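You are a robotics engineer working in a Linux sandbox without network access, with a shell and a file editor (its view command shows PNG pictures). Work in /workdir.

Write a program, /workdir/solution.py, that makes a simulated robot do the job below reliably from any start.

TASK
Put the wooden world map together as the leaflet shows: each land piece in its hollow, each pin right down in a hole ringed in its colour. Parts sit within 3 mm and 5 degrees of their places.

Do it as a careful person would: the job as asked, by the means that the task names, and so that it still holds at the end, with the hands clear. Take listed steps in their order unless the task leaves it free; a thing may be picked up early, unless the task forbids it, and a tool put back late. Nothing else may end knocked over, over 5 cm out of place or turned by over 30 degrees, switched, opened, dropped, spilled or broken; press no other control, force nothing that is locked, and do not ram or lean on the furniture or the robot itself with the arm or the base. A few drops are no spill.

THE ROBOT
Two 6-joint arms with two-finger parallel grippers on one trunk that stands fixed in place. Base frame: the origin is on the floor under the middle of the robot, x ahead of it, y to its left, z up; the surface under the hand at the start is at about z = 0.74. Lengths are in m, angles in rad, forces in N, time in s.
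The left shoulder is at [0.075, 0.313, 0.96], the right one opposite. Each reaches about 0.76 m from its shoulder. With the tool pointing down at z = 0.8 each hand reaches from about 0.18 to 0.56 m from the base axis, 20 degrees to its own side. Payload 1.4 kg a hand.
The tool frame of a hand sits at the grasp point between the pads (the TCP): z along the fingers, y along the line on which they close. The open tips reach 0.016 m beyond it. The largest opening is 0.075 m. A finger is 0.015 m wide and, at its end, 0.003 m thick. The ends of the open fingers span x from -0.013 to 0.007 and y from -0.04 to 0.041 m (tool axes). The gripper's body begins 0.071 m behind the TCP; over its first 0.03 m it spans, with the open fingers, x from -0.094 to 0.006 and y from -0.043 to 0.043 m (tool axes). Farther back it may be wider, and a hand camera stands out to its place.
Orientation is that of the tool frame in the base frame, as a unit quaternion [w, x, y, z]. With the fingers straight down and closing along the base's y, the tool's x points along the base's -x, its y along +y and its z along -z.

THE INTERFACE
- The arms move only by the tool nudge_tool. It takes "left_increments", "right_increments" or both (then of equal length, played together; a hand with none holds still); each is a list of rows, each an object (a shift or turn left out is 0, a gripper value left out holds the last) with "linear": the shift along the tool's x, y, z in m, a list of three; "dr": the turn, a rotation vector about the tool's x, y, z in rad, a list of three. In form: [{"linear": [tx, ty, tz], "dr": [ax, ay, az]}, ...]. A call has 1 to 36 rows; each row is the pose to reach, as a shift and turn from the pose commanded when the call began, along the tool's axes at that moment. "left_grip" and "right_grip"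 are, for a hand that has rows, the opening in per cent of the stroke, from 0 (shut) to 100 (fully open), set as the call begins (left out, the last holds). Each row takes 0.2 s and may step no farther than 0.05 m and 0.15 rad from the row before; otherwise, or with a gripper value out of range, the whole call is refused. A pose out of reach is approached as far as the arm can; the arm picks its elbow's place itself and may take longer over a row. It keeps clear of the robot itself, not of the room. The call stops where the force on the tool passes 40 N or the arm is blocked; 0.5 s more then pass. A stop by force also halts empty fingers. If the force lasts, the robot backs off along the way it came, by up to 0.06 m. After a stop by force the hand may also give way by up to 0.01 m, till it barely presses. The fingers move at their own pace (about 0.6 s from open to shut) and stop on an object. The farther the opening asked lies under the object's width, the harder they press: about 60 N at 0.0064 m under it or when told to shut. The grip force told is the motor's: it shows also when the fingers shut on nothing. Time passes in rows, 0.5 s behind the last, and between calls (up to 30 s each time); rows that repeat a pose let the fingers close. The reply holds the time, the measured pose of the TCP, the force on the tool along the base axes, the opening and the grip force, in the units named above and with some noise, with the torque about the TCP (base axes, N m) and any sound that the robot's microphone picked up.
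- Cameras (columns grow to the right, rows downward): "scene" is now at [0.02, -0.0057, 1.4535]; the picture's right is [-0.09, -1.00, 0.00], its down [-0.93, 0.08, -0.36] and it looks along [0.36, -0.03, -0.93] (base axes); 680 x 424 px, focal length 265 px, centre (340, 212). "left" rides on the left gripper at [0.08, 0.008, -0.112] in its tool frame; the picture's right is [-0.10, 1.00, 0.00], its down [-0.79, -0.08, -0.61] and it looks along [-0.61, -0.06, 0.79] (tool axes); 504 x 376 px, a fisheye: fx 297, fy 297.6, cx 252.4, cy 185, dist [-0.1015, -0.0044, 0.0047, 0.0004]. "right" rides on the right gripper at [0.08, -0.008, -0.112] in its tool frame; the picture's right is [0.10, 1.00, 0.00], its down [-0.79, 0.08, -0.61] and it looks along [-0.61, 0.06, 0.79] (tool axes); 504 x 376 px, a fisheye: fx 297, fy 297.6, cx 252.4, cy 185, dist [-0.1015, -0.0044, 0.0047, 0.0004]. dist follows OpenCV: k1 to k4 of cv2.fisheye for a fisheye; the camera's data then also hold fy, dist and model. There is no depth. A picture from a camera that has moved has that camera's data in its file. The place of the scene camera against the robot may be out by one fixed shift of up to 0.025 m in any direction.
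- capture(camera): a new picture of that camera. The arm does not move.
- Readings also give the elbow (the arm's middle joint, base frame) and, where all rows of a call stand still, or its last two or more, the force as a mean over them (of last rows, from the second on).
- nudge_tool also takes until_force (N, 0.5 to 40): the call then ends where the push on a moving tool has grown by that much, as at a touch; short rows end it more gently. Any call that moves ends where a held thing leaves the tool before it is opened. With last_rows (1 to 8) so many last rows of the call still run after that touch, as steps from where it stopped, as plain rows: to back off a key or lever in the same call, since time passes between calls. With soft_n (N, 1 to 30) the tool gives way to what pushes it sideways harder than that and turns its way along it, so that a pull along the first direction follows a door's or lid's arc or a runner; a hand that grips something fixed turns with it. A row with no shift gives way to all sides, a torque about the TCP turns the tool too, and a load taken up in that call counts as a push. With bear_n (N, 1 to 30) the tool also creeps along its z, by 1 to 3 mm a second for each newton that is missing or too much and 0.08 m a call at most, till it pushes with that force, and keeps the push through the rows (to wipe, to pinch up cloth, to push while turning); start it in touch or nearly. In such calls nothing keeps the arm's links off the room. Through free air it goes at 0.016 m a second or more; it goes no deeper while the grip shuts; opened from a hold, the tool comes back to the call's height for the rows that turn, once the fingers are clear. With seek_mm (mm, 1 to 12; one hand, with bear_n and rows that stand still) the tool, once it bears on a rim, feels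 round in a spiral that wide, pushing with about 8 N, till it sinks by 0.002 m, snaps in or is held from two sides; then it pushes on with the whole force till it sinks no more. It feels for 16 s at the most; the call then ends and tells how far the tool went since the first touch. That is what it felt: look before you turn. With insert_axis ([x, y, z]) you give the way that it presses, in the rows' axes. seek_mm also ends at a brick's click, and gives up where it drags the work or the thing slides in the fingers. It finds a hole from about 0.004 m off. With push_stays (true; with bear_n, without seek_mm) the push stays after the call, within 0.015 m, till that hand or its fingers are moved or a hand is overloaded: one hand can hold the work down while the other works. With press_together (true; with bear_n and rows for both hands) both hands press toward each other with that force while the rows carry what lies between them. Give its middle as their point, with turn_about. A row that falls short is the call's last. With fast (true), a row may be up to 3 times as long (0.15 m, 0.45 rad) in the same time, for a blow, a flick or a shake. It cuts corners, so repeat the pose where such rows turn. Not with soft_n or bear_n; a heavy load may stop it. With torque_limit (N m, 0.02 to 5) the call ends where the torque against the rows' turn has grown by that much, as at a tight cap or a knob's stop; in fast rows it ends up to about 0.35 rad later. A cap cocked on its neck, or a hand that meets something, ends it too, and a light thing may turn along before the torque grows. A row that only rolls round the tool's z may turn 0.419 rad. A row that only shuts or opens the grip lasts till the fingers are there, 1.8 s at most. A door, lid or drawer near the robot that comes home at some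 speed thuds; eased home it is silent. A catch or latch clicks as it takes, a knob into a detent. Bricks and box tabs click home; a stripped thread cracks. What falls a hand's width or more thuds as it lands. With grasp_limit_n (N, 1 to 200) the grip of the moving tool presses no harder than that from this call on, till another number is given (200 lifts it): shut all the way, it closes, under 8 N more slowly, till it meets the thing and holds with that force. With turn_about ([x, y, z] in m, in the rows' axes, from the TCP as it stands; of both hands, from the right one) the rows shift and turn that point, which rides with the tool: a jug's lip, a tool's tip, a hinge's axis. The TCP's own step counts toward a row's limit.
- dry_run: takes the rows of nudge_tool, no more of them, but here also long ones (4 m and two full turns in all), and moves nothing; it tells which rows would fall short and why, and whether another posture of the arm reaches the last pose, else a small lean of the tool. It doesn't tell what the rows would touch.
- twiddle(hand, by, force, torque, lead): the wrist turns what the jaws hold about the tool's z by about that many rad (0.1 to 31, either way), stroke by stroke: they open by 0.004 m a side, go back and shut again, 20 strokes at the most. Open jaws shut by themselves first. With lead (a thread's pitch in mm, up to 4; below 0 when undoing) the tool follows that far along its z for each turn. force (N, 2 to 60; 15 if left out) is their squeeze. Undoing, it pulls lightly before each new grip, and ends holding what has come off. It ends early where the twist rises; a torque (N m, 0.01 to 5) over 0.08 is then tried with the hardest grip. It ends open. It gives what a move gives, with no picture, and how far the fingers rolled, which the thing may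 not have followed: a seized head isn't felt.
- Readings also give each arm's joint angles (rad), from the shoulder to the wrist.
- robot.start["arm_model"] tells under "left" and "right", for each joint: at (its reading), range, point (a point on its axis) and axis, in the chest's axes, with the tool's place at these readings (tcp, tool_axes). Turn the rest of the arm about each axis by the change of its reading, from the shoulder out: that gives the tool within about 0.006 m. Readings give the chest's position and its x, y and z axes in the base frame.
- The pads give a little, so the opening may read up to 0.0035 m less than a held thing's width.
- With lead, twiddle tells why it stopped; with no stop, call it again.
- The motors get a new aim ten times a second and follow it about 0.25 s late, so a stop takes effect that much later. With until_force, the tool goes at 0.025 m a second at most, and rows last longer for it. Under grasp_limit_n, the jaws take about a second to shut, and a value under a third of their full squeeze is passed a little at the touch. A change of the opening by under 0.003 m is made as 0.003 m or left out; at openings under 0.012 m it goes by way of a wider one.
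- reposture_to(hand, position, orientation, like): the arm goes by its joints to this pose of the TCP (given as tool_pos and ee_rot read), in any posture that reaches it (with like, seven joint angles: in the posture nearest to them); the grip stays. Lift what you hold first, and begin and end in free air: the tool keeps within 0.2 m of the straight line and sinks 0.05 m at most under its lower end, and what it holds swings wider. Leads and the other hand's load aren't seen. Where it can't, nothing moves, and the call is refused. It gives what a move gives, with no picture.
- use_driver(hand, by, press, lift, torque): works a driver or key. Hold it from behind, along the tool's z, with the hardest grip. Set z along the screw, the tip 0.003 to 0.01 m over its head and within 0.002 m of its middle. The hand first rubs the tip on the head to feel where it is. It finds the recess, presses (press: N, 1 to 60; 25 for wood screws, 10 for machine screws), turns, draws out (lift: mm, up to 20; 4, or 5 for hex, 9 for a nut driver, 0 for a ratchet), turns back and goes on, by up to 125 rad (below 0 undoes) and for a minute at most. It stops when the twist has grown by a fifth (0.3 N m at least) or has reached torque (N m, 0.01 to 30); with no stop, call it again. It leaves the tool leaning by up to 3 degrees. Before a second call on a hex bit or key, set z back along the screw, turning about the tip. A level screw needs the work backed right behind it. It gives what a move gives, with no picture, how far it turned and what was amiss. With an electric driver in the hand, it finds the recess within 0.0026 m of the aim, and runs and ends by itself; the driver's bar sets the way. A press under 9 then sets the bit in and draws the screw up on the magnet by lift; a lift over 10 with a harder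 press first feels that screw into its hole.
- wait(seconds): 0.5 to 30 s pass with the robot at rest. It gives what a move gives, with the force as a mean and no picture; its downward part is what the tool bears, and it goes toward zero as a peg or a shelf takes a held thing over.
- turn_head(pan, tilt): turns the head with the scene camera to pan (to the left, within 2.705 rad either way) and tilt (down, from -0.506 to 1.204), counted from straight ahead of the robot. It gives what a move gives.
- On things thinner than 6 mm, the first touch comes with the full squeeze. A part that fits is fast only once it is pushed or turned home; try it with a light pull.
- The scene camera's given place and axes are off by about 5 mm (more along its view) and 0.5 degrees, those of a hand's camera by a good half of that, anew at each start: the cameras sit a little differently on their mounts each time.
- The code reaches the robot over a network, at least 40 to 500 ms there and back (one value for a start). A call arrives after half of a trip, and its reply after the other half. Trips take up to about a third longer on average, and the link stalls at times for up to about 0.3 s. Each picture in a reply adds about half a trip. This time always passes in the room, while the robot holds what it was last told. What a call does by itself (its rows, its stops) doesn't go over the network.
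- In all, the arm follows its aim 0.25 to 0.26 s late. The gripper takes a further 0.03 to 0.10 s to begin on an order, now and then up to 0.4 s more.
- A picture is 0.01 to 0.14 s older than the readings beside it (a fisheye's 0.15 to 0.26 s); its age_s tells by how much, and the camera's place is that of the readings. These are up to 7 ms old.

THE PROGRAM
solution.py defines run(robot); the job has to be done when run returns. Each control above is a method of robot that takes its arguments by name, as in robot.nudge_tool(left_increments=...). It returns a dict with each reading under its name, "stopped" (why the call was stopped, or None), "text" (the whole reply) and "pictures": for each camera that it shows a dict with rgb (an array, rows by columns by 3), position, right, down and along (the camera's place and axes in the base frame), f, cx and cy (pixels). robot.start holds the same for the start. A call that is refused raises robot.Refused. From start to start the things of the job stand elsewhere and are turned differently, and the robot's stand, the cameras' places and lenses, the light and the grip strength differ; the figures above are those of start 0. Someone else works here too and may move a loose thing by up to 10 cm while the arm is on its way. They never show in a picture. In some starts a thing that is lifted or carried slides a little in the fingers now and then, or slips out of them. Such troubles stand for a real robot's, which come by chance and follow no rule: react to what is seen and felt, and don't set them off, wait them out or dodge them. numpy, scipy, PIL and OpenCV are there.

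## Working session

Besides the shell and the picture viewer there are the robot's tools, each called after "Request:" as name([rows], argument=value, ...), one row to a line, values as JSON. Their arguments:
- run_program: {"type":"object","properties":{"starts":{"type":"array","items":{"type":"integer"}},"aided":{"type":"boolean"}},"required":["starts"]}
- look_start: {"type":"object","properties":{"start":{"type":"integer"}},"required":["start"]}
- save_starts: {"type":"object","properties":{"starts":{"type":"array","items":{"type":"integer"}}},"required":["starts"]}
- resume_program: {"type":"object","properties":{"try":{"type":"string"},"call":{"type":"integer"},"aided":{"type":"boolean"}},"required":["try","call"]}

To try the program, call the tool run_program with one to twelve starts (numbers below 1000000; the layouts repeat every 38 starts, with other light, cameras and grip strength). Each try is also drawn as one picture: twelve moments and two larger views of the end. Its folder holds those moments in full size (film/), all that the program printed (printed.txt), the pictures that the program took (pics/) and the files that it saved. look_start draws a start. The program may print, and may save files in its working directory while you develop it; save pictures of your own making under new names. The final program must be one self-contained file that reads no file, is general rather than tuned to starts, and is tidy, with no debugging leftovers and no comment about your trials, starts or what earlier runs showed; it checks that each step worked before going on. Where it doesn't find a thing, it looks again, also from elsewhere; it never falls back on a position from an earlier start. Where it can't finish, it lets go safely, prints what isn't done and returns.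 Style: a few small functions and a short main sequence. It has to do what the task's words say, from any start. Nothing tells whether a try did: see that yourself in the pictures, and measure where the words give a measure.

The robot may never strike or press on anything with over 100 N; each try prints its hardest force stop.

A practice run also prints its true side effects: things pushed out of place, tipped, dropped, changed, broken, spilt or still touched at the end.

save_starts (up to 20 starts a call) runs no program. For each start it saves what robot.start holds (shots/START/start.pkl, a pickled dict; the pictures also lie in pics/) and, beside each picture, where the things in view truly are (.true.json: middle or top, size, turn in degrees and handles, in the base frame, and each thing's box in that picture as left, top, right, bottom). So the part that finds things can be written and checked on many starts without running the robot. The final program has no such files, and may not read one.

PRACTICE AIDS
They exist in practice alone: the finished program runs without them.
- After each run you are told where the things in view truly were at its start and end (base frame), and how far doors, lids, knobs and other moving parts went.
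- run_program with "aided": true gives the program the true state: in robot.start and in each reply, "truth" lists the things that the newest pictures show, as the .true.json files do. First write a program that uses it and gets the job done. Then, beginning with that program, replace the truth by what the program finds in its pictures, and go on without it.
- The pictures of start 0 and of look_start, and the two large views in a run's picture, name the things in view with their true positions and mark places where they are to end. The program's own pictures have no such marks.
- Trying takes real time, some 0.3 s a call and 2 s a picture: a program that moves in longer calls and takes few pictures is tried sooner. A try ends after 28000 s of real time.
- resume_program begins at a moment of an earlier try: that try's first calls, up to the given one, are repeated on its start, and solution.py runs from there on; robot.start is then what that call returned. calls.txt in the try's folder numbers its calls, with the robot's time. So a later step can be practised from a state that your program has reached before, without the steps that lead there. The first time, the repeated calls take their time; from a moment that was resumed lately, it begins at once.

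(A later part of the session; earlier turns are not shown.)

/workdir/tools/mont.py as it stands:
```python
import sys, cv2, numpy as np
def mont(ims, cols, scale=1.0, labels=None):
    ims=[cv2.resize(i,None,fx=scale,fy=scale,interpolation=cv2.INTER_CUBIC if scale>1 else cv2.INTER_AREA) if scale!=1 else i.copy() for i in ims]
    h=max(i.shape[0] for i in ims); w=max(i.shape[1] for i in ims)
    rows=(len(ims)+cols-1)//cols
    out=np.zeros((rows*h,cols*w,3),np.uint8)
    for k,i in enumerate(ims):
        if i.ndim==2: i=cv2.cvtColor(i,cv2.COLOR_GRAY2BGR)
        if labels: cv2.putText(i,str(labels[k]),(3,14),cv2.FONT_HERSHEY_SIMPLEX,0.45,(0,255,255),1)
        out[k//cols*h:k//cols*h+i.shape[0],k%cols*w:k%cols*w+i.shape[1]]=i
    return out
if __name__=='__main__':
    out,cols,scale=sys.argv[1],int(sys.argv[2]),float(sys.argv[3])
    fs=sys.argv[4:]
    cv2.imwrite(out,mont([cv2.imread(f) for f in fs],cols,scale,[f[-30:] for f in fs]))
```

```bash
cd /workdir && cat tools/shim.py tools/build.py tools/lib.py tools/view.py tools/crop.py tools/ed.py tools/replay.py tools/t_plan.py
```

```text
# ================================================================ development shim
import pickle as _pickle, traceback as _traceback, time as _time
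np.set_printoptions(precision=2, suppress=True, linewidth=220)
_run, _bring, _get_bearings = run, bring, get_bearings
class _Stop(BaseException): pass
class _Recorder:
    def __init__(s, robot):
        s.r = robot; s.start = robot.start; s.Refused = robot.Refused; s.log = []; s.truth = {}; s.last = robot.start
        s.npic = len(robot.start.get('pictures', {})); s.states = {}; s.setbacks = 0
        if RESUME: s.start = dict(robot.start, pictures={c: dict(p, rgb=np.zeros((376, 504, 3), np.uint8)) for c, p in RESUME['cameras'].items()})
    def __getattr__(s, name):
        def call(**k):
            if len(s.log) >= MAX_CALLS or s.setbacks >= MAX_SETBACKS: raise _Stop()
            try: out = getattr(s.r, name)(**k)
            except s.Refused as e:
                s.log.append((name, dict(k), str(e))); print('REFUSED', name, e); raise
            rec = dict(out); rec.pop('text', 0); rec['pictures'] = {c: {a: b for a, b in p.items() if a != 'rgb'} for c, p in out.get('pictures', {}).items()}
            s.log.append((name, _pickle.loads(_pickle.dumps(k)), rec)); s.npic += len(rec['pictures'])
            if 'left_tool_pos' in out: s.last = out
            if out.get('truth'): s.truth = out['truth']
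            if out.get('stopped'): print('   [%d] STOPPED' % len(s.log), out['stopped'])
            for line in out.get('text', '').splitlines():
                if 'sound' in line or 'heard' in line: print('   [%d] SOUND' % len(s.log), line)
            if name == 'capture' and WORK: s.states[len(s.log)] = snapshot(WORK[0])
            return out
        return call
REC, WORK = None, []
def _everything(w): return [w.board, w.holder, w.leaflet, *w.pieces, *w.pins], [*(p.hollow for p in w.pieces), *w.holes, *w.holder.holes, *w.arms, None]
def snapshot(w):
    things, places = _everything(w)
    return dict(things=[(t.offset, places.index(t.within)) for t in things], arms=[{k: v for k, v in vars(a).items() if k != 'robot'} for a in w.arms],
                work=dict(head_error=w.head_error, head_doubt=w.head_doubt, not_table=w.not_table), unparked=[w.arms.index(a) for a in w.unparked],
                cameras={c: {a: b for a, b in p.items() if a != 'rgb'} for c, p in REC.start['pictures'].items()})
def restore(w, state):
    things, places = _everything(w)
    for t, (offset, k) in zip(things, state['things']): t.offset, t.within = offset, places[k]
    for a, d in zip(w.arms, state['arms']): vars(a).update(d)
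    vars(w).update(state['work']); w.unparked = [w.arms[k] for k in state['unparked']]
def get_bearings(work):
    WORK[:] = [work]
    if not RESUME: return _get_bearings(work)
    restore(work, RESUME); return True
def bring(work, part, goal):
    REC.states[len(REC.log)] = snapshot(work); note('BRING', part.name, goal.name, 'cpu %.0f' % _time.process_time())
    return _bring(work, part, goal)
def note(*a):
    REC.setbacks += a[0] == 'SETBACK'
    print('   [%d p%d t%.0f]' % (len(REC.log), REC.npic - 1, REC.last['time_s']), *a)
def force(arm): return np.array(REC.last[arm.name + '_ft_force'])
def truth(part):
    T = REC.truth if isinstance(REC.truth, list) else [t for v in REC.truth.values() for t in v]
    key = part.name.lower().replace(' pin', ' map pin')
    T = [t for t in T if t['name'].startswith(key)]
    if not T or part.pose is None: return ''
    t = min(T, key=lambda t: norm(np.array(t['centre']) - part.pose[:3, 3]))
    return 'T%s %s t%s' % (t['centre'][:2], t['foot_top_z'], t['tilt'])
def run(robot):
    global REC
    REC = _Recorder(robot); t0 = _time.time()
    try: _run(REC)
    except _Stop: print('BUDGET USED UP')
    except Exception: print(_traceback.format_exc())
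    if 'REPLAY' not in globals():
        _pickle.dump((REC.start, REC.log), open('log.pkl', 'wb')); _pickle.dump(REC.states, open('states.pkl', 'wb'))
    print(' ' * 2600 + '\nreal %.0f s, cpu %.0f s, setbacks %d' % (_time.time() - t0, _time.process_time(), REC.setbacks), 'undone', WORK and undone(WORK[0]))
import sys,glob,re,argparse,pickle,base64
p=argparse.ArgumentParser(); p.add_argument('exp',nargs='*'); p.add_argument('--final',action='store_true'); p.add_argument('--resume',nargs=2)
p.add_argument('--calls',type=int,default=750); p.add_argument('--setbacks',type=int,default=8); A=p.parse_args()
s=''.join(open(f).read() for f in sorted(glob.glob('/workdir/src/[a-z]_*.py')))
if A.final:
    s=''.join(l for l in s.splitlines(True) if not re.search(r'(^\s*|: )note\(',l))
else:
    for a in A.exp: s+='\n'+open(a).read()
    s+='\nMAX_CALLS, MAX_SETBACKS, RESUME = %d, %d, None\n'%(A.calls,A.setbacks)
    if A.resume:
        st=pickle.load(open(glob.glob(f'/workdir/runs/{A.resume[0]}*')[0]+'/states.pkl','rb'))[int(A.resume[1])]
        s+='import pickle, base64\nRESUME = pickle.loads(base64.b64decode(%r))\n'%base64.b64encode(pickle.dumps(st))
    s+=open('/workdir/tools/shim.py').read()
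compile(s,'solution.py','exec')
open('/workdir/solution.py','w').write(s.rstrip('\n')+'\n'); print(len(s.splitlines()),'lines')
import glob,pickle,sys,json
for _f in sorted(glob.glob('/workdir/src/[a-z]_*.py')): exec(compile(open(_f).read(),_f,'exec'))
np.set_printoptions(precision=2, suppress=True, linewidth=220)
def note(*a): print('   ',*a)
def load_pic(png):
    d=json.load(open(png[:-4]+'.json')); d['rgb']=cv2.imread(png)[...,::-1].copy(); return d
def truth_of(start):
    out={}
    for f in glob.glob(f'/workdir/shots/{start%38}/pics/*.true.json'):
        d=json.load(open(f))
        for t in [v for v in d.values() if isinstance(v,list)][0]: out[(t['name'],tuple(t['centre']))]=t
    return list(out.values())
NAMES={'Greenland':'greenland piece','South America':'south america piece','North America':'north america piece','Australia':'australia piece','Europe':'europe piece','Africa':'africa piece','Asia':'asia piece','board':'map board'}
def tpose(t): return shift(t['centre'][0],t['centre'][1],t['foot_top_z'][0])@turn('z',np.radians(t['yaw']))
def tw(a,b): return to_twist(inv(a)@b)*1000
class _R: pass
def pics_of(run): return sorted(glob.glob(f'/workdir/runs/{run}/pics/*.png'),key=lambda f:(int(f.split('/')[-1].split('_')[0]),f))
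def truth(p): return ''
def moments(run,calls=None):
    """yields (call, work, view, truth list, arm) for each picture of a run, with the state as it was when it was taken"""
    start,log=pickle.load(open(f'/workdir/runs/{run}/log.pkl','rb')); states=pickle.load(open(f'/workdir/runs/{run}/states.pkl','rb'))
    r=_R(); r.start=start; w=Workplace(r); caps=[i for i,e in enumerate(log) if e[0]=='capture']; fs=pics_of(run)[-len(caps):]
    things,places=[w.board,w.holder,w.leaflet,*w.pieces,*w.pins],[*(p.hollow for p in w.pieces),*w.holes,*w.holder.holes,*w.arms,None]
    for i,f in zip(caps,fs):
        if i+1 not in states or calls is not None and i+1 not in calls: continue
        st=states[i+1]; cam=log[i][1]['camera']
        for t,(o,k) in zip(things,st['things']): t.offset,t.within=o,places[k]
        for a,d in zip(w.arms,st['arms']): vars(a).update(d)
        vars(w).update(st['work']); pic=dict(log[i][2]['pictures'][cam],rgb=cv2.imread(f)[...,::-1].copy())
        if cam=='scene':
            v=View(pic); v.pose,v.grey=w.head_error@v.pose,v.table_grey(); a=None
        else:
            a=w.arms[cam=='right']; v=View(pic,a.tool@a.mount); v.cover_hand(a.tool,a.opening); v.grey=a.grey
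        yield i+1,w,v,log[i][2].get('truth') or [],a
def draw(v,things,box=None,sc=5,**k):
    im=cv2.resize((255*(v.rgb/255.)**0.8).clip(0,255).astype('uint8')[...,::-1],None,fx=sc,fy=sc,interpolation=cv2.INTER_CUBIC)
    for t,pose in things:
        P=v.project(apply(pose,t.edges(apply(inv(pose),v.pose[None,:3,3])[0],**k)[:,:3]))
        for p,b in zip(P,v.sample(v.blind,P[None])[0]): cv2.circle(im,tuple(int(c) for c in (p+.5)*sc),1,(255,0,255) if b else (0,255,0),-1)
        if isinstance(t,Pin): cv2.circle(im,tuple(int(c) for c in (v.project(apply(pose,t.marks))[0]+.5)*sc),3,(255,255,0),1)
    if box:
        c=np.int32(np.clip(P.mean(0),box,np.array(v.rgb.shape[1::-1])-box)); im=im[(c[1]-box)*sc:(c[1]+box)*sc,(c[0]-box)*sc:(c[0]+box)*sc]
    return im
import sys,cv2,glob
sys.path.insert(0,'/workdir/tools')
from mont import mont
# view.py run cols scale idx...
run=glob.glob(f'/workdir/runs/{sys.argv[1]}*')[0]; cols=int(sys.argv[2]); sc=float(sys.argv[3])
fs=sorted(glob.glob(run+'/pics/*.png'),key=lambda f:(int(f.split('/')[-1].split('_')[0]),f))
sel=[]
for a in sys.argv[4:]:
    if ':' in a: sel+=fs[slice(*[int(x) if x else None for x in a.split(':')])]
    else: sel.append(fs[int(a)])
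ims=[cv2.imread(f) for f in sel]
ims=[i if 'scene' in f else i[::-1,::-1] for i,f in zip(ims,sel)]
ims=[(255*(i/255.)**0.8).astype('uint8') for i in ims]
cv2.imwrite('/workdir/v/m.png',mont(ims,cols,sc,[str(fs.index(f))+' '+f.split('/')[-1] for f in sel]))
print(len(fs))
import sys,cv2,glob,numpy as np
sys.path.insert(0,'/workdir/tools')
from mont import mont
# crop.py cols half scale run:idx,idx ...
cols,half,sc=int(sys.argv[1]),int(sys.argv[2]),float(sys.argv[3]); ims=[];names=[]
for a in sys.argv[4:]:
    r,ix=a.split(':'); run=glob.glob(f'/workdir/runs/{r}')[0]
    fs=sorted(glob.glob(run+'/pics/*.png'),key=lambda f:(int(f.split('/')[-1].split('_')[0]),f))
    for i in ix.split(','):
        im=cv2.imread(fs[int(i)]); im=im[max(160-half,0):160+half,252-half:252+half][::-1,::-1]
        ims.append(cv2.resize((255*(im/255.)**0.8).astype('uint8'),None,fx=sc,fy=sc,interpolation=cv2.INTER_CUBIC)); names.append(r[-7:]+' '+i)
cv2.imwrite('/workdir/v/m.png',mont(ims,cols,1,names))
def sub(f,a,b,c=1):
    f='/workdir/'+f; s=open(f).read(); assert a in s,(f,a); open(f,'w').write(s.replace(a,b,c))
def between(f,a,b,new):
    f='/workdir/'+f; s=open(f).read(); i=s.index(a); j=s.index(b,i+1) if b else len(s); open(f,'w').write(s[:i]+new+s[j:])
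"""replay.py RUN [exp]: runs the current src (+exp) against a recorded try; aims need not match, the calls' kinds must."""
import sys,glob,pickle,cv2,os
class End(BaseException): pass
class Robot:
    class Refused(Exception): pass
    def __init__(s,run):
        s.dir=glob.glob(f'/workdir/runs/{run}*')[0]
        s.start,s.log=pickle.load(open(s.dir+'/log.pkl','rb')); s.i=0
        s.pics=sorted(glob.glob(s.dir+'/pics/*.png'),key=lambda f:int(os.path.basename(f).split('_')[0]))[3:]; s.k=0
    def reply(s):
        name,k,out=s.log[s.i]; s.i+=1
        if isinstance(out,str): raise s.Refused(out)
        out=dict(out); out['pictures']={c:dict(p) for c,p in out['pictures'].items()}
        for c,p in out['pictures'].items(): p['rgb']=cv2.imread(s.pics[s.k])[...,::-1].copy(); s.k+=1
        return out
    def __getattr__(s,name):
        def call(**k):
            if s.i>=len(s.log): raise End('end of log')
            if s.log[s.i][0]!=name:
                if name=='capture':
                    while s.log[s.i][0]!=name: s.last=s.reply()
                    print('   (skipped to call %d)'%s.i)
                elif name=='nudge_tool': return s.last
                else: raise End('diverged at %d: %s vs %s'%(s.i,name,s.log[s.i][0]))
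            out=s.reply()
            if name!='capture': s.last=out
            return out
        return call
def load(exp=None,src=None):
    g={'REPLAY':True}
    for f in ([src] if src else sorted(glob.glob('/workdir/src/[a-z]_*.py'))+([exp] if exp else [])+['/workdir/tools/shim.py']): exec(compile(open(f).read(),f,'exec'),g)
    return g
if __name__=='__main__':
    g=load(sys.argv[2] if len(sys.argv)>2 else None)
    try: g['run'](Robot(sys.argv[1]))
    except End as e: print(e)
import sys,time; sys.path.insert(0,'/workdir/tools')
from lib import *
import lib
class R: pass
def scene(s):
    r=R(); r.start=pickle.load(open(f'/workdir/shots/{s}/start.pkl','rb'))
    w=Workplace(r); T=truth_of(s); by={t['name']:t for t in T}
    w.board.put(tpose(by['map board'])); w.not_table=np.array([[0.17,y] for y in np.arange(-.8,.8,.01)])
    if 'map leaflet' in by:
        t=by['map leaflet']; w.leaflet.put(shift(*t['centre'][:2],TABLE)@turn('z',np.radians(t['yaw']+90))@shift(-t['size'][1]/2))
    for p in w.pieces:
        if NAMES[p.name] in by: p.put(tpose(by[NAMES[p.name]]))
    pins=[t for t in T if 'map pin' in t['name']]; up=[t for t in pins if t['tilt']<10]
    if 'pin holder' in by: w.holder.put(tpose(by['pin holder']))
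    elif up:
        P=apply(inv(tpose(up[0])),np.array([t['centre'] for t in up]))
        w.holder.put(levelled(tpose(up[0])@shift(*(P.min(0)+[.054,.018,0])[:2])))
    for t in pins:
        free=[p for p in w.pins if p.pose is None and t['name'].startswith(p.colour)]
        if not free: continue
        if t['tilt']<10:
            h=min(w.holder.holes,key=lambda h:norm(h.pose[:3,3]-t['centre'])); free[0].put(h.pose,h)
        else: free[0].put(shift(*t['centre'][:2],TABLE+HEAD_RADIUS)@turn('z',np.radians(t['yaw']))@turn('y',np.pi/2)@shift(z=-.003))
    return w
if __name__=='__main__':
    notes=[]
    lib.note=lambda *a: notes.append(a)
    def bring(w,part,goal):
        if part.pose is None: out.append(part.name[:3]+'?'); part.put(goal.pose,goal); return
        txt=''
        for _ in range(5):
            try: arm,tool,width,place=first_leg(w.arms,height_map(w.things(but=part)),part,goal,lambda:w.stops(part,goal.pose[:3,3]))
            except Setback: txt+='NOWAY'; part.put(goal.pose,goal); break
            part.put(part.pose); hold=inv(part.pose)@tool
            tools,c=grasp_costs(arm,height_map(w.things(but=part)),part,place.pose,(hold[None],np.array([width])))
            l1,l2=np.degrees(np.arccos(np.clip([-tool[2,2],-tools[0][2,2]],-1,1)))+.5
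            txt+='%s%d>%d%s '%(arm.name[0].upper(),l1,l2,'' if place is goal else place.name[0])
            part.put(tools[0]@inv(hold),place if place.depth else None)
            if place is goal: break
        if len(txt)>8 or max(l1 if 'NO' not in txt else 99,l2 if 'NO' not in txt else 99)>40: out.append(part.name[:3]+('/'+goal.within.name[:3] if isinstance(part,Pin) else '')+':'+txt.strip())
    lib.bring=bring
    for s in map(int,sys.argv[1:]):
        out=[]; w=scene(s); t=time.time(); lib.place_pieces(w); lib.place_pins(w)
        print(s,'%.0fs'%(time.time()-t),' | '.join(out),flush=True)
```

```bash
cd /workdir && grep -v "candidate" runs/017_start1/printed.txt | sed -n '105,160p' | cut -c1-200; echo ......; sed -n '335,400p' runs/017_start1/printed.txt | cut -c1-200
```

```text
   [157 p62 t288]   refresh board 0.91 [ 0.17  0.19 -0.05 -0.7   1.55 -0.38]
   [157 p62 t288] INSERT Europe [1.09 0.94 4.72] [ 1.   10.21  1.49] [-0.3 -0.2  7.1] T[0.439, -0.143] [0.758, 0.773] t1
   [159 p63 t292]   refresh Europe 0.91 [ 0.    0.   -0.01 -0.8   0.74  0.33]
   [159 p63 t292]   refresh board 0.93 [-0.23 -0.31  0.12 -0.29 -2.13 -0.66]
   [159 p63 t292] INSERT Europe [-0.7  -0.08  3.76] [4.86 7.29 0.56] [-0.9 -0.8  4.3] T[0.437, -0.144] [0.758, 0.773] t1
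   [161 p64 t296]   refresh Europe 0.91 [-0.08 -0.1   0.14 -1.19  0.53  0.77]
   [161 p64 t296]   refresh board 0.92 [ 0.13  0.15 -0.07 -0.01  0.23  0.07]
   [161 p64 t296] INSERT Europe [-0.43  0.16  3.97] [3.67 7.58 1.27] [-1.2 -0.6  4.6] T[0.437, -0.144] [0.758, 0.773] t1
   [163 p65 t299]   refresh Europe 0.91 [-0.   -0.02  0.02 -1.19  0.56  0.72]
   [163 p65 t299]   refresh board 0.93 [ 0.29  0.4  -0.17  0.28  1.26  1.12]
   [163 p65 t299] INSERT Europe [-0.78  0.06  3.87] [0.31 7.56 0.91] [-0.1 -0.1  4.8] T[0.437, -0.144] [0.758, 0.772] t1
   [165 p66 t303]   refresh Europe 0.91 [ 0.02  0.03 -0.03  0.66 -0.06  0.01]
   [165 p66 t303]   refresh board 0.91 [-0.64 -0.6  -0.18  0.08 -0.77  0.99]
   [165 p66 t303] INSERT Europe [0.32 0.4  4.11] [ 5.34  8.78 -0.11] [-2.8 -2.3  5.5] T[0.438, -0.144] [0.758, 0.773] t1
   [167 p67 t307]   refresh Europe 0.91 [ 0.03  0.03 -0.05 -0.87 -0.2   0.28]
   [167 p67 t307]   refresh board 0.93 [ 0.75  0.58  0.32 -0.34 -0.82 -3.15]
   [167 p67 t307] INSERT Europe [-0.79 -0.02  3.85] [2.28 8.26 0.64] [-0.3 -0.3  4.2] T[0.437, -0.144] [0.758, 0.773] t1
   [169 p68 t310]   refresh Europe 0.91 [-0.08 -0.09  0.14 -2.34  3.95  2.5 ]
   [169 p68 t310]   refresh board 0.92 [ 0.03  0.04 -0.12  0.16  0.33  0.76]
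   [169 p68 t310] INSERT Europe [1.29 0.73 4.94] [ 2.29 13.03  2.39] [-0.1 -0.7  4.7] T[0.439, -0.143] [0.758, 0.774] t1
   [171 p69 t314]   refresh Europe 0.91 [ 0.03  0.02 -0.03  0.35 -0.71 -0.62]
   [171 p69 t314]   refresh board 0.93 [-0.72 -0.59 -0.36 -0.31 -0.54  0.94]
   [171 p69 t314] INSERT Europe [-0.36 -0.39  4.04] [ 7.36  7.14 -2.9 ] [-0.1 -0.2  4.4] T[0.437, -0.144] [0.758, 0.773] t1
   [173 p70 t318]   refresh Europe 0.91 [-0.03 -0.04  0.05 -0.78 -0.77 -0.03]
   [173 p70 t318]   refresh board 0.91 [ 1.35  0.95  0.41 -0.23 -0.09 -3.98]
   [173 p70 t318] INSERT Europe [0.11 0.1  4.17] [ 6.77  6.48 -1.63] [-1.3 -0.5  3.9] T[0.438, -0.144] [0.758, 0.773] t1
   [175 p71 t321]   refresh Europe 0.91 [ 0.02  0.03 -0.04  0.44  0.58  0.46]
   [175 p71 t321]   refresh board 0.91 [-0.74 -0.62  0.08  0.69  0.01  3.79]
   [175 p71 t321] INSERT Europe [0.26 0.47 4.12] [ 6.55  7.02 -2.29] [-1.5 -0.6  4.2] T[0.438, -0.143] [0.758, 0.773] t1
   [177 p72 t325]   refresh Europe 0.91 [-0.05 -0.04  0.06 -3.8   7.89  2.44]
   [177 p72 t325]   refresh board 0.95 [ 0.29  0.17 -0.08  1.25  0.02 -1.61]
   [177 p72 t325] INSERT Europe [-1.18  0.07  5.08] [ 1.53 14.88  1.79] [-0.2  0.1  4.4] T[0.436, -0.144] [0.759, 0.774] t1
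   [179 p73 t329]   refresh Europe 0.91 [ 0.02 -0.01 -0.    0.49 -3.05  0.98]
   [179 p73 t329]   refresh board 0.92 [-0.09  0.23 -0.07  0.41  0.8   0.22]
   [179 p73 t329] INSERT Europe [ 0.78 -0.17  4.54] [2.07 6.52 2.45] [-1.3  0.2  4.3] T[0.439, -0.144] [0.758, 0.773] t1
   [179 p73 t329] SETBACK the Europe doesn't go into the hollow
   [187 p74 t347] plan Europe right to hollow [ 0.44 -0.14] cost 0.75 hold 16 lean 0.01
   [189 p75 t352]   refresh Europe 0.98 [ 0.85 -0.66 -3.85 -0.19  3.75 -4.87]
   [190 p75 t353] at [ 0.83  1.   -3.33 -3.75 -0.42 -1.62] [-0.7  0.3  0. ]
   [191 p76 t353]   refresh Europe 0.97 [-0.05 -0.02 -0.11 -7.66  2.31 -0.65]
   [194 p76 t356] at [-0.5  -0.29  0.39  0.26  1.95  1.87] [-1.7  0.   0.7]
   [195 p76 t358] width 45.4 43.4
   [196 p77 t358]   refresh Europe 0.92 [ -1.32  -0.83   0.72   0.82  -5.01 -25.21]
   [199 p78 t365]   refresh Europe 0.72 [-0.17 -0.08  0.36  1.57 -3.35  1.67]
   [199 p78 t365]   refresh board 0.91 [-1.12 -0.33  1.35 -4.53  5.16 -0.44]
   [201 p79 t367]   refresh Europe 0.74 [-0.11 -0.04  0.19 -0.57  2.07 -0.44]
   [201 p79 t367]   refresh board 0.90 [ 0.77  0.44 -0.35  4.16 -3.45  1.85]
   [201 p79 t367] INSERT Europe [0.99 1.72 9.11] [-1.49  4.58  3.41] [-0.1  0.2  0.8] T[0.439, -0.142] [0.764, 0.778] t0
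   [203 p80 t370]   refresh Europe 0.76 [ 0.05  0.05 -0.07 -0.19  3.75  0.54]
   [203 p80 t370]   refresh board 0.90 [ 0.48  0.65 -0.72  3.6  -1.16 -1.27]
   [203 p80 t370] INSERT Europe [-0.86  1.08  3.93] [ 1.45 12.02 -2.06] [-0.8 -0.7  3.5] T[0.437, -0.142] [0.758, 0.773] t0
   [205 p81 t374]   refresh Europe 0.77 [-0.15 -0.08  0.19 -3.47  4.1   1.7 ]
   [205 p81 t374]   refresh board 0.90 [-0.07  0.09  0.23 -1.49 -0.56 -1.28]
   [205 p81 t374] INSERT Europe [0.23 0.84 2.09] [-6.19 15.72  2.53] [-1.9 -0.5  4.4] T[0.438, -0.143] [0.756, 0.771] t1
   [209 p82 t379]   refresh board 0.94 [-0.56 -0.53  1.57 -6.22  6.42  2.54]
   [209 p82 t379]   refresh Europe 1.00 [-0.05  0.15 -0.14  1.73 27.57 -0.18]
......
   [337 p127 t598] INSERT yellow pin [-15.32  39.74   0.25] [26.26 30.86 34.39] [-0.4  0.4 -0.1] T[0.318, -0.091] [0.764, 0.797] t33
   [339 p128 t602]   refresh yellow pin 0.92 [ 0.23 -0.16  0.1   0.02 -0.03  0.03]
   [339 p128 t602]   refresh board 0.99 [ 0.61  1.28 -0.29  2.64 -5.6   2.04]
   [339 p128 t602]   refresh Africa 1.00 [ 0.01  0.07 -0.09 -1.15  2.14 -0.45]
   [339 p128 t602] INSERT yellow pin [-17.87  39.57  -8.57] [27.88 16.31  5.36] [ 0.3 -1.9  4. ] T[0.315, -0.091] [0.755, 0.788] t34
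   [340 p128 t605] PUSHED [ -16.69  119.59   99.83 -113.06 -117.81   35.45] [0.9, 2.5, 17.4]
   [342 p129 t606]   refresh yellow pin 0.56 [-1.17  0.05  0.62  0.   -0.27 -0.  ]
   [342 p129 t606]   refresh board 0.97 [-1.7  -0.26 -0.33 -6.52  3.67  4.72]
   [342 p129 t606]   refresh Africa 1.00 [ 0.02 -0.03  0.05  0.51 -1.12 -0.05]
   [342 p129 t606] INSERT yellow pin [-11.07  29.84 -19.12] [17.36 57.96 11.52] [ 0.  -0.3  1.1] T[0.319, -0.095] [0.752, 0.779] t67
   [346 p130 t612]   refresh board 0.99 [-5.94  0.01 -1.82 -3.41 -3.54  7.66]
   [346 p130 t612]   refresh Africa 1.00 [-0.02 -0.07  0.06 -1.45  2.4  -0.11]
   [346 p130 t612]   refresh yellow pin 0.19 [-16.65  -7.46  -0.    -0.31  -0.49  -0.01]
   [346 p130 t612]   refresh board 1.00 [-0.01  0.05 -0.06  0.21  0.13  0.17]
   [346 p130 t612]   refresh Africa 1.00 [ 0.01 -0.04  0.04  0.19 -0.14 -0.09]
   [346 p130 t612]   refresh yellow pin 0.14 [-16.49  -7.56  -0.27   0.02   0.04  -0.  ]
   [348 p130 t622] RESYNC [  2.21   4.34 -36.22 -34.8  -83.93  -5.29]
   [351 p131 t630]   refresh board 0.98 [-2.35 -0.04 -2.38 -9.08  6.95 10.57]
   [351 p131 t630]   refresh Africa 1.00 [ 0.05 -0.03  0.12  0.74 -2.79 -1.4 ]
   [351 p131 t630]   refresh yellow pin 0.30 [-16.48  -7.53   0.    -0.2    0.29   0.  ]
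   [351 p131 t630]   refresh board 0.98 [-0.01  0.   -0.02  0.2   0.11  0.08]
   [351 p131 t630]   refresh Africa 1.00 [-0.01  0.    0.01 -0.07 -0.06 -0.24]
   [351 p131 t630]   refresh yellow pin 0.17 [-16.37  -7.5    7.11  -0.28   0.6    0.  ]
   [353 p132 t633]   refresh board 0.99 [ 0.79  0.07  0.38 -1.77 -2.46  0.54]
   [353 p132 t633]   refresh Africa 1.00 [-0.06  0.15 -0.19  1.09 -1.07  1.67]
   [353 p132 t633]   refresh yellow pin 0.28 [-16.43  -7.63   6.61   0.18   0.35  -0.01]
   [353 p132 t633]   refresh board 0.99 [-0.02 -0.03  0.01  0.69 -0.25 -0.28]
   [353 p132 t633]   refresh Africa 1.00 [ 0.02  0.05 -0.03 -0.26 -0.01  0.4 ]
   [353 p132 t633]   refresh yellow pin 0.22 [-16.52  -7.59  -0.1    0.01   0.03  -0.01]
   [355 p133 t636]   refresh board 0.98 [-0.35 -0.45 -0.07 -1.06  4.18 -3.93]
   [355 p133 t636]   refresh Africa 1.00 [-0.15  0.07 -0.17 -2.63  1.17  0.29]
   [355 p133 t636]   refresh yellow pin 0.41 [-16.15  -7.45  -0.    -0.26   1.34   0.04]
   [355 p133 t636]   refresh board 0.98 [ 0.05 -0.01  0.04 -0.12  0.43  0.18]
   [355 p133 t636]   refresh Africa 1.00 [-0.07  0.   -0.03 -0.1  -0.1  -0.24]
   [355 p133 t636]   refresh yellow pin 0.17 [-16.12  -7.47  -0.    -0.22   0.99   0.04]
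   [355 p133 t636] SETBACK the yellow pin doesn't sit right in the hole in Africa
   [358 p134 t641]   candidate yellow pin level 0.740 score 0.79 share 1.00 gap -18.8 [350.75 -65.21 750.36]
   [358 p134 t641]   candidate yellow pin level 0.740 score 0.78 share 1.00 gap -19.0 [335.08 -56.39 750.25]
   [358 p134 t641]   candidate yellow pin level 0.740 score 0.73 share 1.00 gap -19.9 [335.36 -56.   749.58]
   [358 p134 t641]   candidate yellow pin level 0.740 score 0.71 share 1.00 gap -16.7 [350.14 -65.99 751.88]
   [358 p134 t641]   candidate yellow pin level 0.740 score 0.71 share 0.99 gap -19.9 [351.06 -64.78 749.58]
   [358 p134 t641]   candidate yellow pin level 0.761 score 0.82 share 1.00 gap 2.1 [345.77 -71.9  765.28]
   [358 p134 t641]   candidate yellow pin level 0.761 score 0.81 share 1.00 gap 0.6 [330.98 -61.52 762.8 ]
   [358 p134 t641]   candidate yellow pin level 0.761 score 0.75 share 0.99 gap -3.8 [333.26 -59.15 757.01]
   [358 p134 t641]   candidate yellow pin level 0.761 score 0.74 share 1.00 gap 3.6 [345.16 -72.65 766.89]
   [358 p134 t641]   candidate yellow pin level 0.761 score 0.71 share 0.99 gap -0.9 [347.21 -69.61 760.36]
   [358 p134 t641]   streaks [ 1.13 96.69]
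   [358 p134 t641] SETBACK no way to take the yellow pin to its place
   [361 p135 t645]   candidate yellow pin level 0.740 score 0.85 share 1.00 gap -20.4 [336.21 -57.6  747.8 ]
   [361 p135 t645]   candidate yellow pin level 0.740 score 0.84 share 1.00 gap -19.3 [351.61 -66.88 747.93]
   [361 p135 t645]   candidate yellow pin level 0.740 score 0.67 share 1.00 gap -18.9 [351.4  -67.06 748.39]
   [361 p135 t645]   candidate yellow pin level 0.740 score 0.67 share 1.00 gap -20.5 [351.91 -66.66 747.16]
   [361 p135 t645]   candidate yellow pin level 0.740 score 0.66 share 1.00 gap -20.0 [336.06 -57.75 748.19]
   [361 p135 t645]   candidate yellow pin level 0.761 score 0.83 share 1.00 gap 2.4 [345.82 -71.06 764.73]
   [361 p135 t645]   candidate yellow pin level 0.761 score 0.83 share 1.00 gap 3.0 [330.58 -61.35 764.09]
   [361 p135 t645]   candidate yellow pin level 0.761 score 0.66 share 0.90 gap -4.8 [333.12 -62.86 763.49]
   [361 p135 t645]   candidate yellow pin level 0.761 score 0.64 share 1.00 gap 3.6 [345.19 -71.9  767.48]
   [361 p135 t645]   candidate yellow pin level 0.761 score 0.64 share 0.88 gap -12.8 [349.25 -66.12 749.72]
   [361 p135 t645]   candidate yellow pin level 0.761 score 0.62 share 0.58 gap -21.5 [340.85 -55.13 749.88]
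   [361 p135 t645]   streaks [  2.13 100.56]
   [361 p135 t645] SETBACK no way to take the yellow pin to its place
BUDGET USED UP
                                                                                                                                                                                                        
real 1211 s, cpu 22 s, setbacks 4 undone ['the green pin of South America', 'the red pin of North America', 'the blue pin of North America', 'the red pin of Europe', 'the yellow pin of Africa']
```

```bash
cd /workdir && sed -n '305,336p' runs/017_start1/printed.txt | cut -c1-200; python tools/view.py 017_start1 4 0.7 121:131
```

```text
   [315 p120 t557]   refresh board 0.96 [ 0.56  0.09 -0.97  1.77  0.48  0.72]
   [315 p120 t557]   refresh Asia 0.97 [-0.01 -0.04  0.02  0.35  0.44 -0.81]
   [315 p120 t557] INSERT yellow pin [ 5.83 -8.65  1.71] [ 122.3  -110.42  -16.43] [-0.5  1.1  6.5] T[0.394, -0.202] [0.764, 0.795] t4
   [316 p120 t564] PUSHED [  2.44 181.19 131.83 333.42  17.73  -2.62] [0.8, -3.7, 24.3]
   [318 p121 t567]   refresh yellow pin 0.94 [-0.08  0.22 -1.26  0.1   0.3  -0.  ]
   [318 p121 t567]   refresh board 0.96 [ 0.69 -1.85  0.27 -4.32  1.7  -3.19]
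   [318 p121 t567]   refresh Asia 0.99 [-0.02 -0.13  0.03  1.01 -0.17 -1.76]
   [318 p121 t567] INSERT yellow pin [ 4.38 -7.62 -8.23] [ 138.61 -112.52  -17.55] [-2.6  2.3  2. ] T[0.394, -0.201] [0.756, 0.787] t3
   [322 p122 t572]   refresh board 0.97 [-0.17  1.29  1.4   5.19 -1.77  1.78]
   [322 p122 t572]   refresh Asia 0.98 [-0.09 -0.06 -0.04 -1.06  0.04  0.14]
   [322 p122 t572]   refresh yellow pin 1.00 [ 6.81  8.94  0.88  0.54  0.87 -0.  ]
   [322 p122 t572] CHECK yellow pin [0.22 0.13 0.88] [  -1.19    0.93 2941.84] T[0.394, -0.201] [0.756, 0.787] t4
   [322 p122 t572] BRING yellow pin hole in Africa cpu 20
   [322 p122 t572] plan yellow pin left to hole in Africa [ 0.33 -0.13] cost 0.94 hold 3 lean 0.44
   [324 p123 t577]   refresh pin holder 1.00 [ 0.59 -0.25 -0.24 -1.41 -3.35 -2.5 ]
   [324 p123 t577]   refresh yellow pin 1.00 [ 0.06  0.5  -0.38 -1.27 -0.18  0.05]
   [325 p123 t578] at [-4.05  0.89 -2.75  6.   -0.36 -0.76] [2.1 0.7 0.6]
   [326 p124 t578]   refresh pin holder 1.00 [-0.58  0.49  0.05  1.81  7.21 -6.3 ]
   [326 p124 t578]   refresh yellow pin 1.00 [-0.29  0.04  0.07 -0.29 -0.05 -0.02]
   [330 p124 t582] at [ 1.96 -0.39  2.2  -3.25  2.87  2.73] [ 4.7 -0.6 -0.8]
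   [331 p124 t584] width 12.0 10.6
   [332 p125 t584]   refresh pin holder 0.97 [ 0.62 -1.13 -1.02 -9.97 -0.66 -1.6 ]
   [332 p125 t584]   refresh yellow pin 0.00 [ 0.23 -0.54  0.31  1.56  0.24  0.  ]
   [335 p126 t592]   refresh yellow pin 0.39 [ 1.7  -0.89 -1.84 -0.    0.45  0.01]
   [335 p126 t592]   refresh yellow pin 0.93 [  -8.29   -6.24   -1.77 -170.04  569.43   43.08]
   [335 p126 t592]   refresh board 0.98 [-0.06  1.1   0.7   0.23  0.69 -2.24]
   [335 p126 t592]   refresh Africa 1.00 [ 0.06  0.05 -0.3  -1.47  3.28  4.41]
   [337 p127 t598]   refresh yellow pin 0.85 [-0.54  0.16 -0.18 -1.22 -1.12 -0.04]
   [337 p127 t598]   refresh board 0.99 [  8.34   0.87   4.01  19.36  10.11 -23.22]
   [337 p127 t598]   refresh Africa 1.00 [-0.02 -0.14  0.14  1.16 -4.2  -2.06]
   [337 p127 t598] INSERT yellow pin [-15.32  39.74   0.25] [26.26 30.86 34.39] [-0.4  0.4 -0.1] T[0.318, -0.091] [0.764, 0.797] t33
   [339 p128 t602]   refresh yellow pin 0.92 [ 0.23 -0.16  0.1   0.02 -0.03  0.03]
136
```

View /workdir/v/m.png

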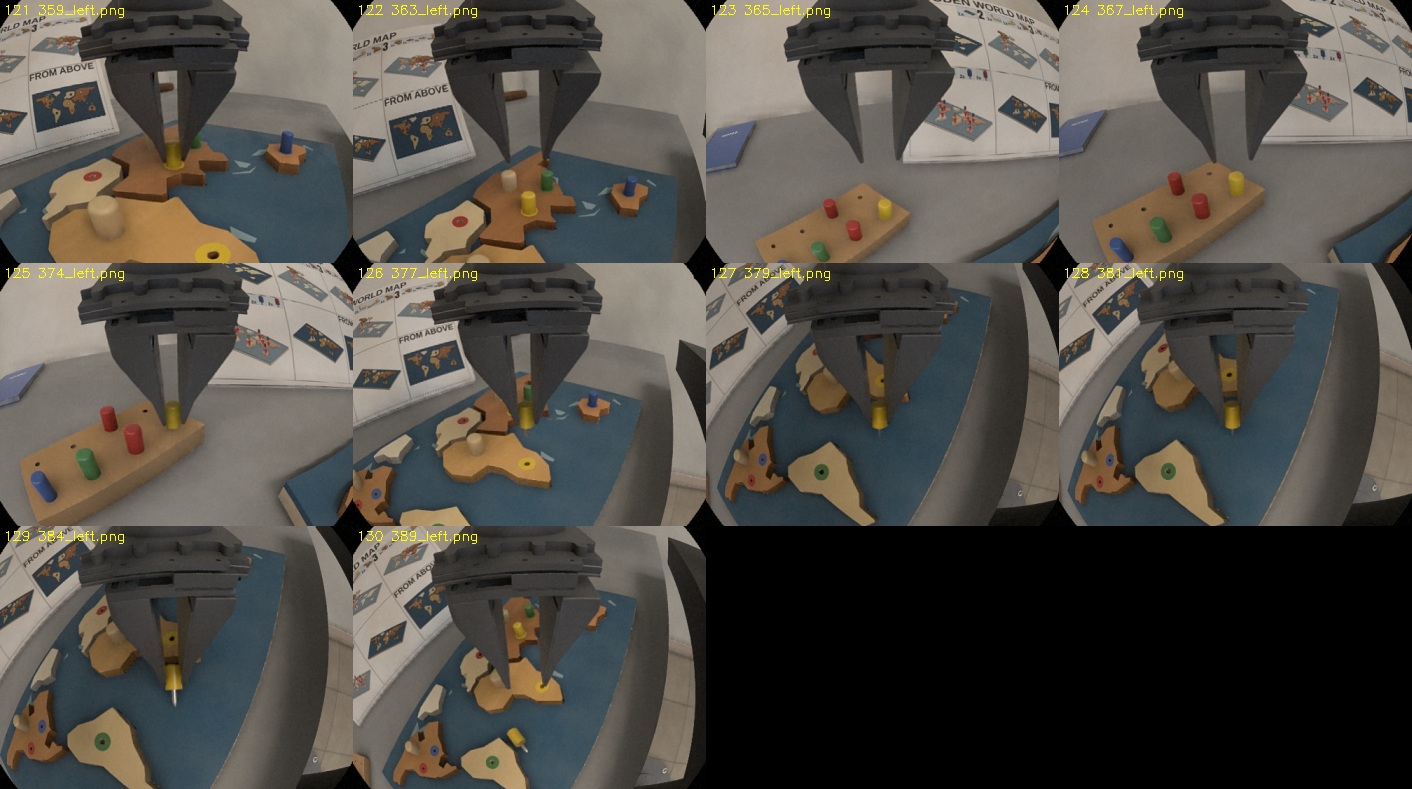

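```bash
cd /workdir && sed -n '250,305p' runs/017_start1/printed.txt | grep -v "refresh board\|refresh Asia\|refresh Austr" | cut -c1-180; echo ======2;  sed -n '185,260p' runs/017_start2/printed.txt | grep -v "refresh board\|refresh Asia\|refresh Austr\|candidate"| cut -c1-180
```

```text
   [275 p106 t490]   refresh blue pin 0.96 [-0.98  2.5  -0.93 -0.83 -0.3   0.  ]
   [275 p106 t490] CHECK blue pin [-0.12 -0.06 -0.93] [   0.1    -1.19 2620.59] T[0.312, -0.26] [0.756, 0.786] t0
   [275 p106 t490] BRING green pin hole in Asia cpu 18
   [275 p106 t490] plan green pin left to hole in Asia [ 0.39 -0.24] cost 1.81 hold 14 lean 0.87
   [277 p107 t496]   refresh pin holder 0.97 [ 1.39 -0.43  1.84  1.8  11.6   7.25]
   [277 p107 t496]   refresh green pin 1.00 [-0.76  0.57 -0.21 -0.79  0.41 -0.  ]
   [278 p107 t498] at [-2.48  0.23 -0.53 -3.45 -1.75  5.8 ] [-0.4 -0.2 -0.1]
   [279 p108 t498]   refresh pin holder 0.95 [-0.6   0.15 -0.37 -0.03 -4.19  1.49]
   [279 p108 t498]   refresh green pin 1.00 [-0.02  0.07 -0.27  0.22 -1.06 -0.02]
   [281 p108 t500] at [-0.38  0.75 -0.26 -3.86 -0.86 -1.01] [-2.3  0.7 -1.4]
   [282 p108 t501] width 12.0 10.6
   [283 p109 t501]   refresh pin holder 0.91 [ 1.01 -1.86  0.11  0.86 -2.54  3.12]
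   [283 p109 t501]   refresh green pin 1.00 [ 0.74 -0.62  0.55  0.71  0.84  0.  ]
   [286 p110 t510]   refresh green pin 1.00 [-0.25  0.12  0.77 -0.17 -0.03 -0.  ]
   [288 p111 t512]   refresh green pin 1.00 [-0.02  0.02 -0.13  0.08  0.46 -0.  ]
   [288 p111 t512] INSERT green pin [ 0.6  0.5 16.6] [ 1.48 -2.97  1.4 ] [-0.5  1.3  0. ] T[0.395, -0.238] [0.773, 0.803] t1
   [290 p112 t515]   refresh green pin 1.00 [-0.32  0.2   0.07  0.09 -0.31 -0.  ]
   [290 p112 t515] INSERT green pin [ 1.27 -1.74  8.51] [-12.12   6.28   4.84] [-2.3  4.3  5. ] T[0.396, -0.241] [0.765, 0.795] t1
   [291] STOPPED stopped in row 36 (left hand): the arm was blocked (hand on something outside); the commanded pose is now the measured one
   [291 p112 t524] PUSHED [0. 0. 0. 0. 0. 0.] [-7.8, 11.5, 9.7]
   [293 p113 t525]   refresh green pin 1.00 [ 0.04  0.   -0.33  0.39  0.36 -0.  ]
   [293 p113 t525] INSERT green pin [ 1.25 -2.31 -0.4 ] [-18.24  20.05   4.45] [-1.8  3.5  3.5] T[0.395, -0.241] [0.756, 0.786] t0
   [297 p114 t530]   refresh green pin 1.00 [ 1.33  1.92  0.09 -0.88  0.41  0.01]
   [297 p114 t530] CHECK green pin [0.09 0.04 0.09] [  -0.79   -1.13 2793.97] T[0.395, -0.241] [0.756, 0.786] t1
   [297 p114 t530] BRING yellow pin hole in Asia cpu 19
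   [297 p114 t530] plan yellow pin left to hole in Asia [ 0.39 -0.2 ] cost 1.23 hold 4 lean 0.60
   [298 p114 t535] RESYNC [ -6.01  -2.17  -1.12  39.01 -42.89 -36.24]
   [300 p115 t536]   refresh pin holder 1.00 [  1.81   3.01  -0.63  -2.59 -12.41  13.87]
   [300 p115 t536]   refresh yellow pin 1.00 [ 0.74 -0.27 -0.41  0.09  1.34  0.  ]
   [301 p115 t537] at [-4.54 -0.17 -1.98 -2.2  -2.21  4.81] [ 1.8 -0.7  1.7]
   [302 p116 t537]   refresh pin holder 1.00 [-0.71  1.23  0.18  3.26  3.93 -0.56]
   [302 p116 t537]   refresh yellow pin 1.00 [-0.32  0.13  0.06 -1.11 -1.09 -0.  ]
   [306 p116 t542] at [ 0.79 -0.07  0.44 -3.42 -0.7  -0.66] [ 1.  -0.4 -1. ]
   [307 p116 t543] width 12.0 10.6
   [308 p117 t543]   refresh pin holder 1.00 [0.51 0.2  0.65 4.23 2.78 2.38]
   [308 p117 t543]   refresh yellow pin 0.00 [-0.43  0.14  0.35  1.02 -0.25 -0.  ]
   [311 p118 t551]   refresh yellow pin 1.00 [-0.66  0.45  0.94 -0.27 -0.05 -0.  ]
   [313 p119 t553]   refresh yellow pin 1.00 [-0.02  0.03  0.1  -0.13  0.09  0.  ]
   [313 p119 t553] INSERT yellow pin [-1.08 -2.75 18.99] [-0.26  2.53  1.23] [-0.5 -0.5  0.4] T[0.393, -0.204] [0.774, 0.805] t4
   [315 p120 t557]   refresh yellow pin 0.36 [ 0.2  -0.   -0.85 -0.08  0.07  0.  ]
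   [315 p120 t557]   refresh yellow pin 0.83 [  -7.81   -8.75   -7.48  122.36 -116.75  -16.32]
======2
   [212 p85 t386] BRING blue pin hole in Australia cpu 17
   [212 p85 t386] plan blue pin left to hole in Australia [ 0.34 -0.18] cost 0.92 hold 3 lean 0.46
   [215 p86 t400]   refresh pin holder 0.95 [ -2.03  -0.3   -7.64  -6.2  -15.91   9.03]
   [215 p86 t400]   refresh blue pin 1.00 [ 2.23 -0.22 -0.38  0.15  2.95  0.07]
   [216 p86 t402] at [-0.89  0.96 -1.94  4.41 -5.48 -1.83] [0.6 0.7 1.1]
   [217 p87 t402]   refresh pin holder 0.99 [ 0.6   0.32  0.61  3.79 11.33 -8.22]
   [217 p87 t402]   refresh blue pin 1.00 [-2.18  0.24  0.3  -0.72 -3.33  0.01]
   [220 p87 t405] at [ 0.35  0.07  0.78 -1.17  3.13  1.56] [ 0.5  1.2 -0.5]
   [221 p87 t407] width 12.0 10.5
   [222 p88 t407]   refresh pin holder 0.97 [-0.63 -0.08  0.71  4.08  1.1  -3.24]
   [222 p88 t407]   refresh blue pin 0.00 [-0.05 -0.02  0.07  0.57  0.37  0.  ]
   [225 p89 t417]   refresh blue pin 1.00 [ 0.16 -0.04  0.09 -0.18  0.22  0.  ]
   [227 p90 t419]   refresh blue pin 0.83 [-0.48  0.14 -0.03  0.21  0.11  0.  ]
   [227 p90 t419]   refresh blue pin 0.81 [  0.26   4.96   2.35 139.56  27.66   1.78]
   [227 p90 t419] SETBACK the blue pin is not to be seen in the fingers
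   [238 p91 t453]   streaks [0.63 9.16]
   [238 p91 t453] plan blue pin left to hole in Australia [ 0.34 -0.18] cost 2.37 hold 11 lean 0.45
   [243 p92 t472]   refresh blue pin 0.71 [  3.22  -6.86   3.74 163.74   2.45  -0.16]
   [247 p92 t478] at [ 23.66 -23.17  16.72  62.94  37.62 -27.56] [-1.8  1.1  4.5]
   [247 p92 t478] SETBACK the fingers can't get down to the blue pin
   [250 p93 t485]   streaks [9.42 1.31]
   [250 p93 t485] plan blue pin left to hole in Australia [ 0.34 -0.18] cost 2.43 hold 10 lean 0.78
   [252 p94 t490]   refresh blue pin 1.00 [ 2.47 -3.83 -0.81 41.16  0.01  0.14]
   [253 p94 t492] at [-1.25  0.48 -1.15 -6.08  5.95 -1.23] [-2.4 -0.2  0.3]
   [254 p95 t492]   refresh blue pin 0.93 [ 0.98 -0.14 -1.09 -9.6  -0.28  0.21]
   [255 p95 t493] at [-8.97  1.84 -7.44 -4.79 -0.95 -2.7 ] [1.3 0.  1.6]
   [257 p96 t494]   refresh blue pin 0.95 [0.02 0.16 6.36 7.27 0.88 0.22]
   [261 p96 t499] at [ 1.6   0.39  0.35 -3.37  2.36 -1.52] [ 1.6 -0.5  1.5]
   [262 p96 t500] width 12.0 10.5
   [263 p97 t500]   refresh blue pin 1.00 [ 0.   -0.22  0.79 18.87  0.09 -0.  ]
   [267 p98 t510]   refresh blue pin 0.90 [ 0.14 -0.38  0.07 -0.92  0.09 -0.  ]
   [267 p98 t510]   refresh blue pin 1.00 [   0.03   -2.15   -0.43 -116.66   -0.74   -0.06]
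   [269 p99 t512]   refresh blue pin 0.95 [-0.44 -0.07 -0.27 -0.21 -0.13  0.04]
   [269 p99 t512]   refresh blue pin 1.00 [ -1.64  -1.57   0.14 -96.37 110.07   3.42]
   [269 p99 t512] SETBACK the blue pin is not to be seen in the fingers
   [277 p100 t534]   streaks [ 1.01 54.9 ]
```

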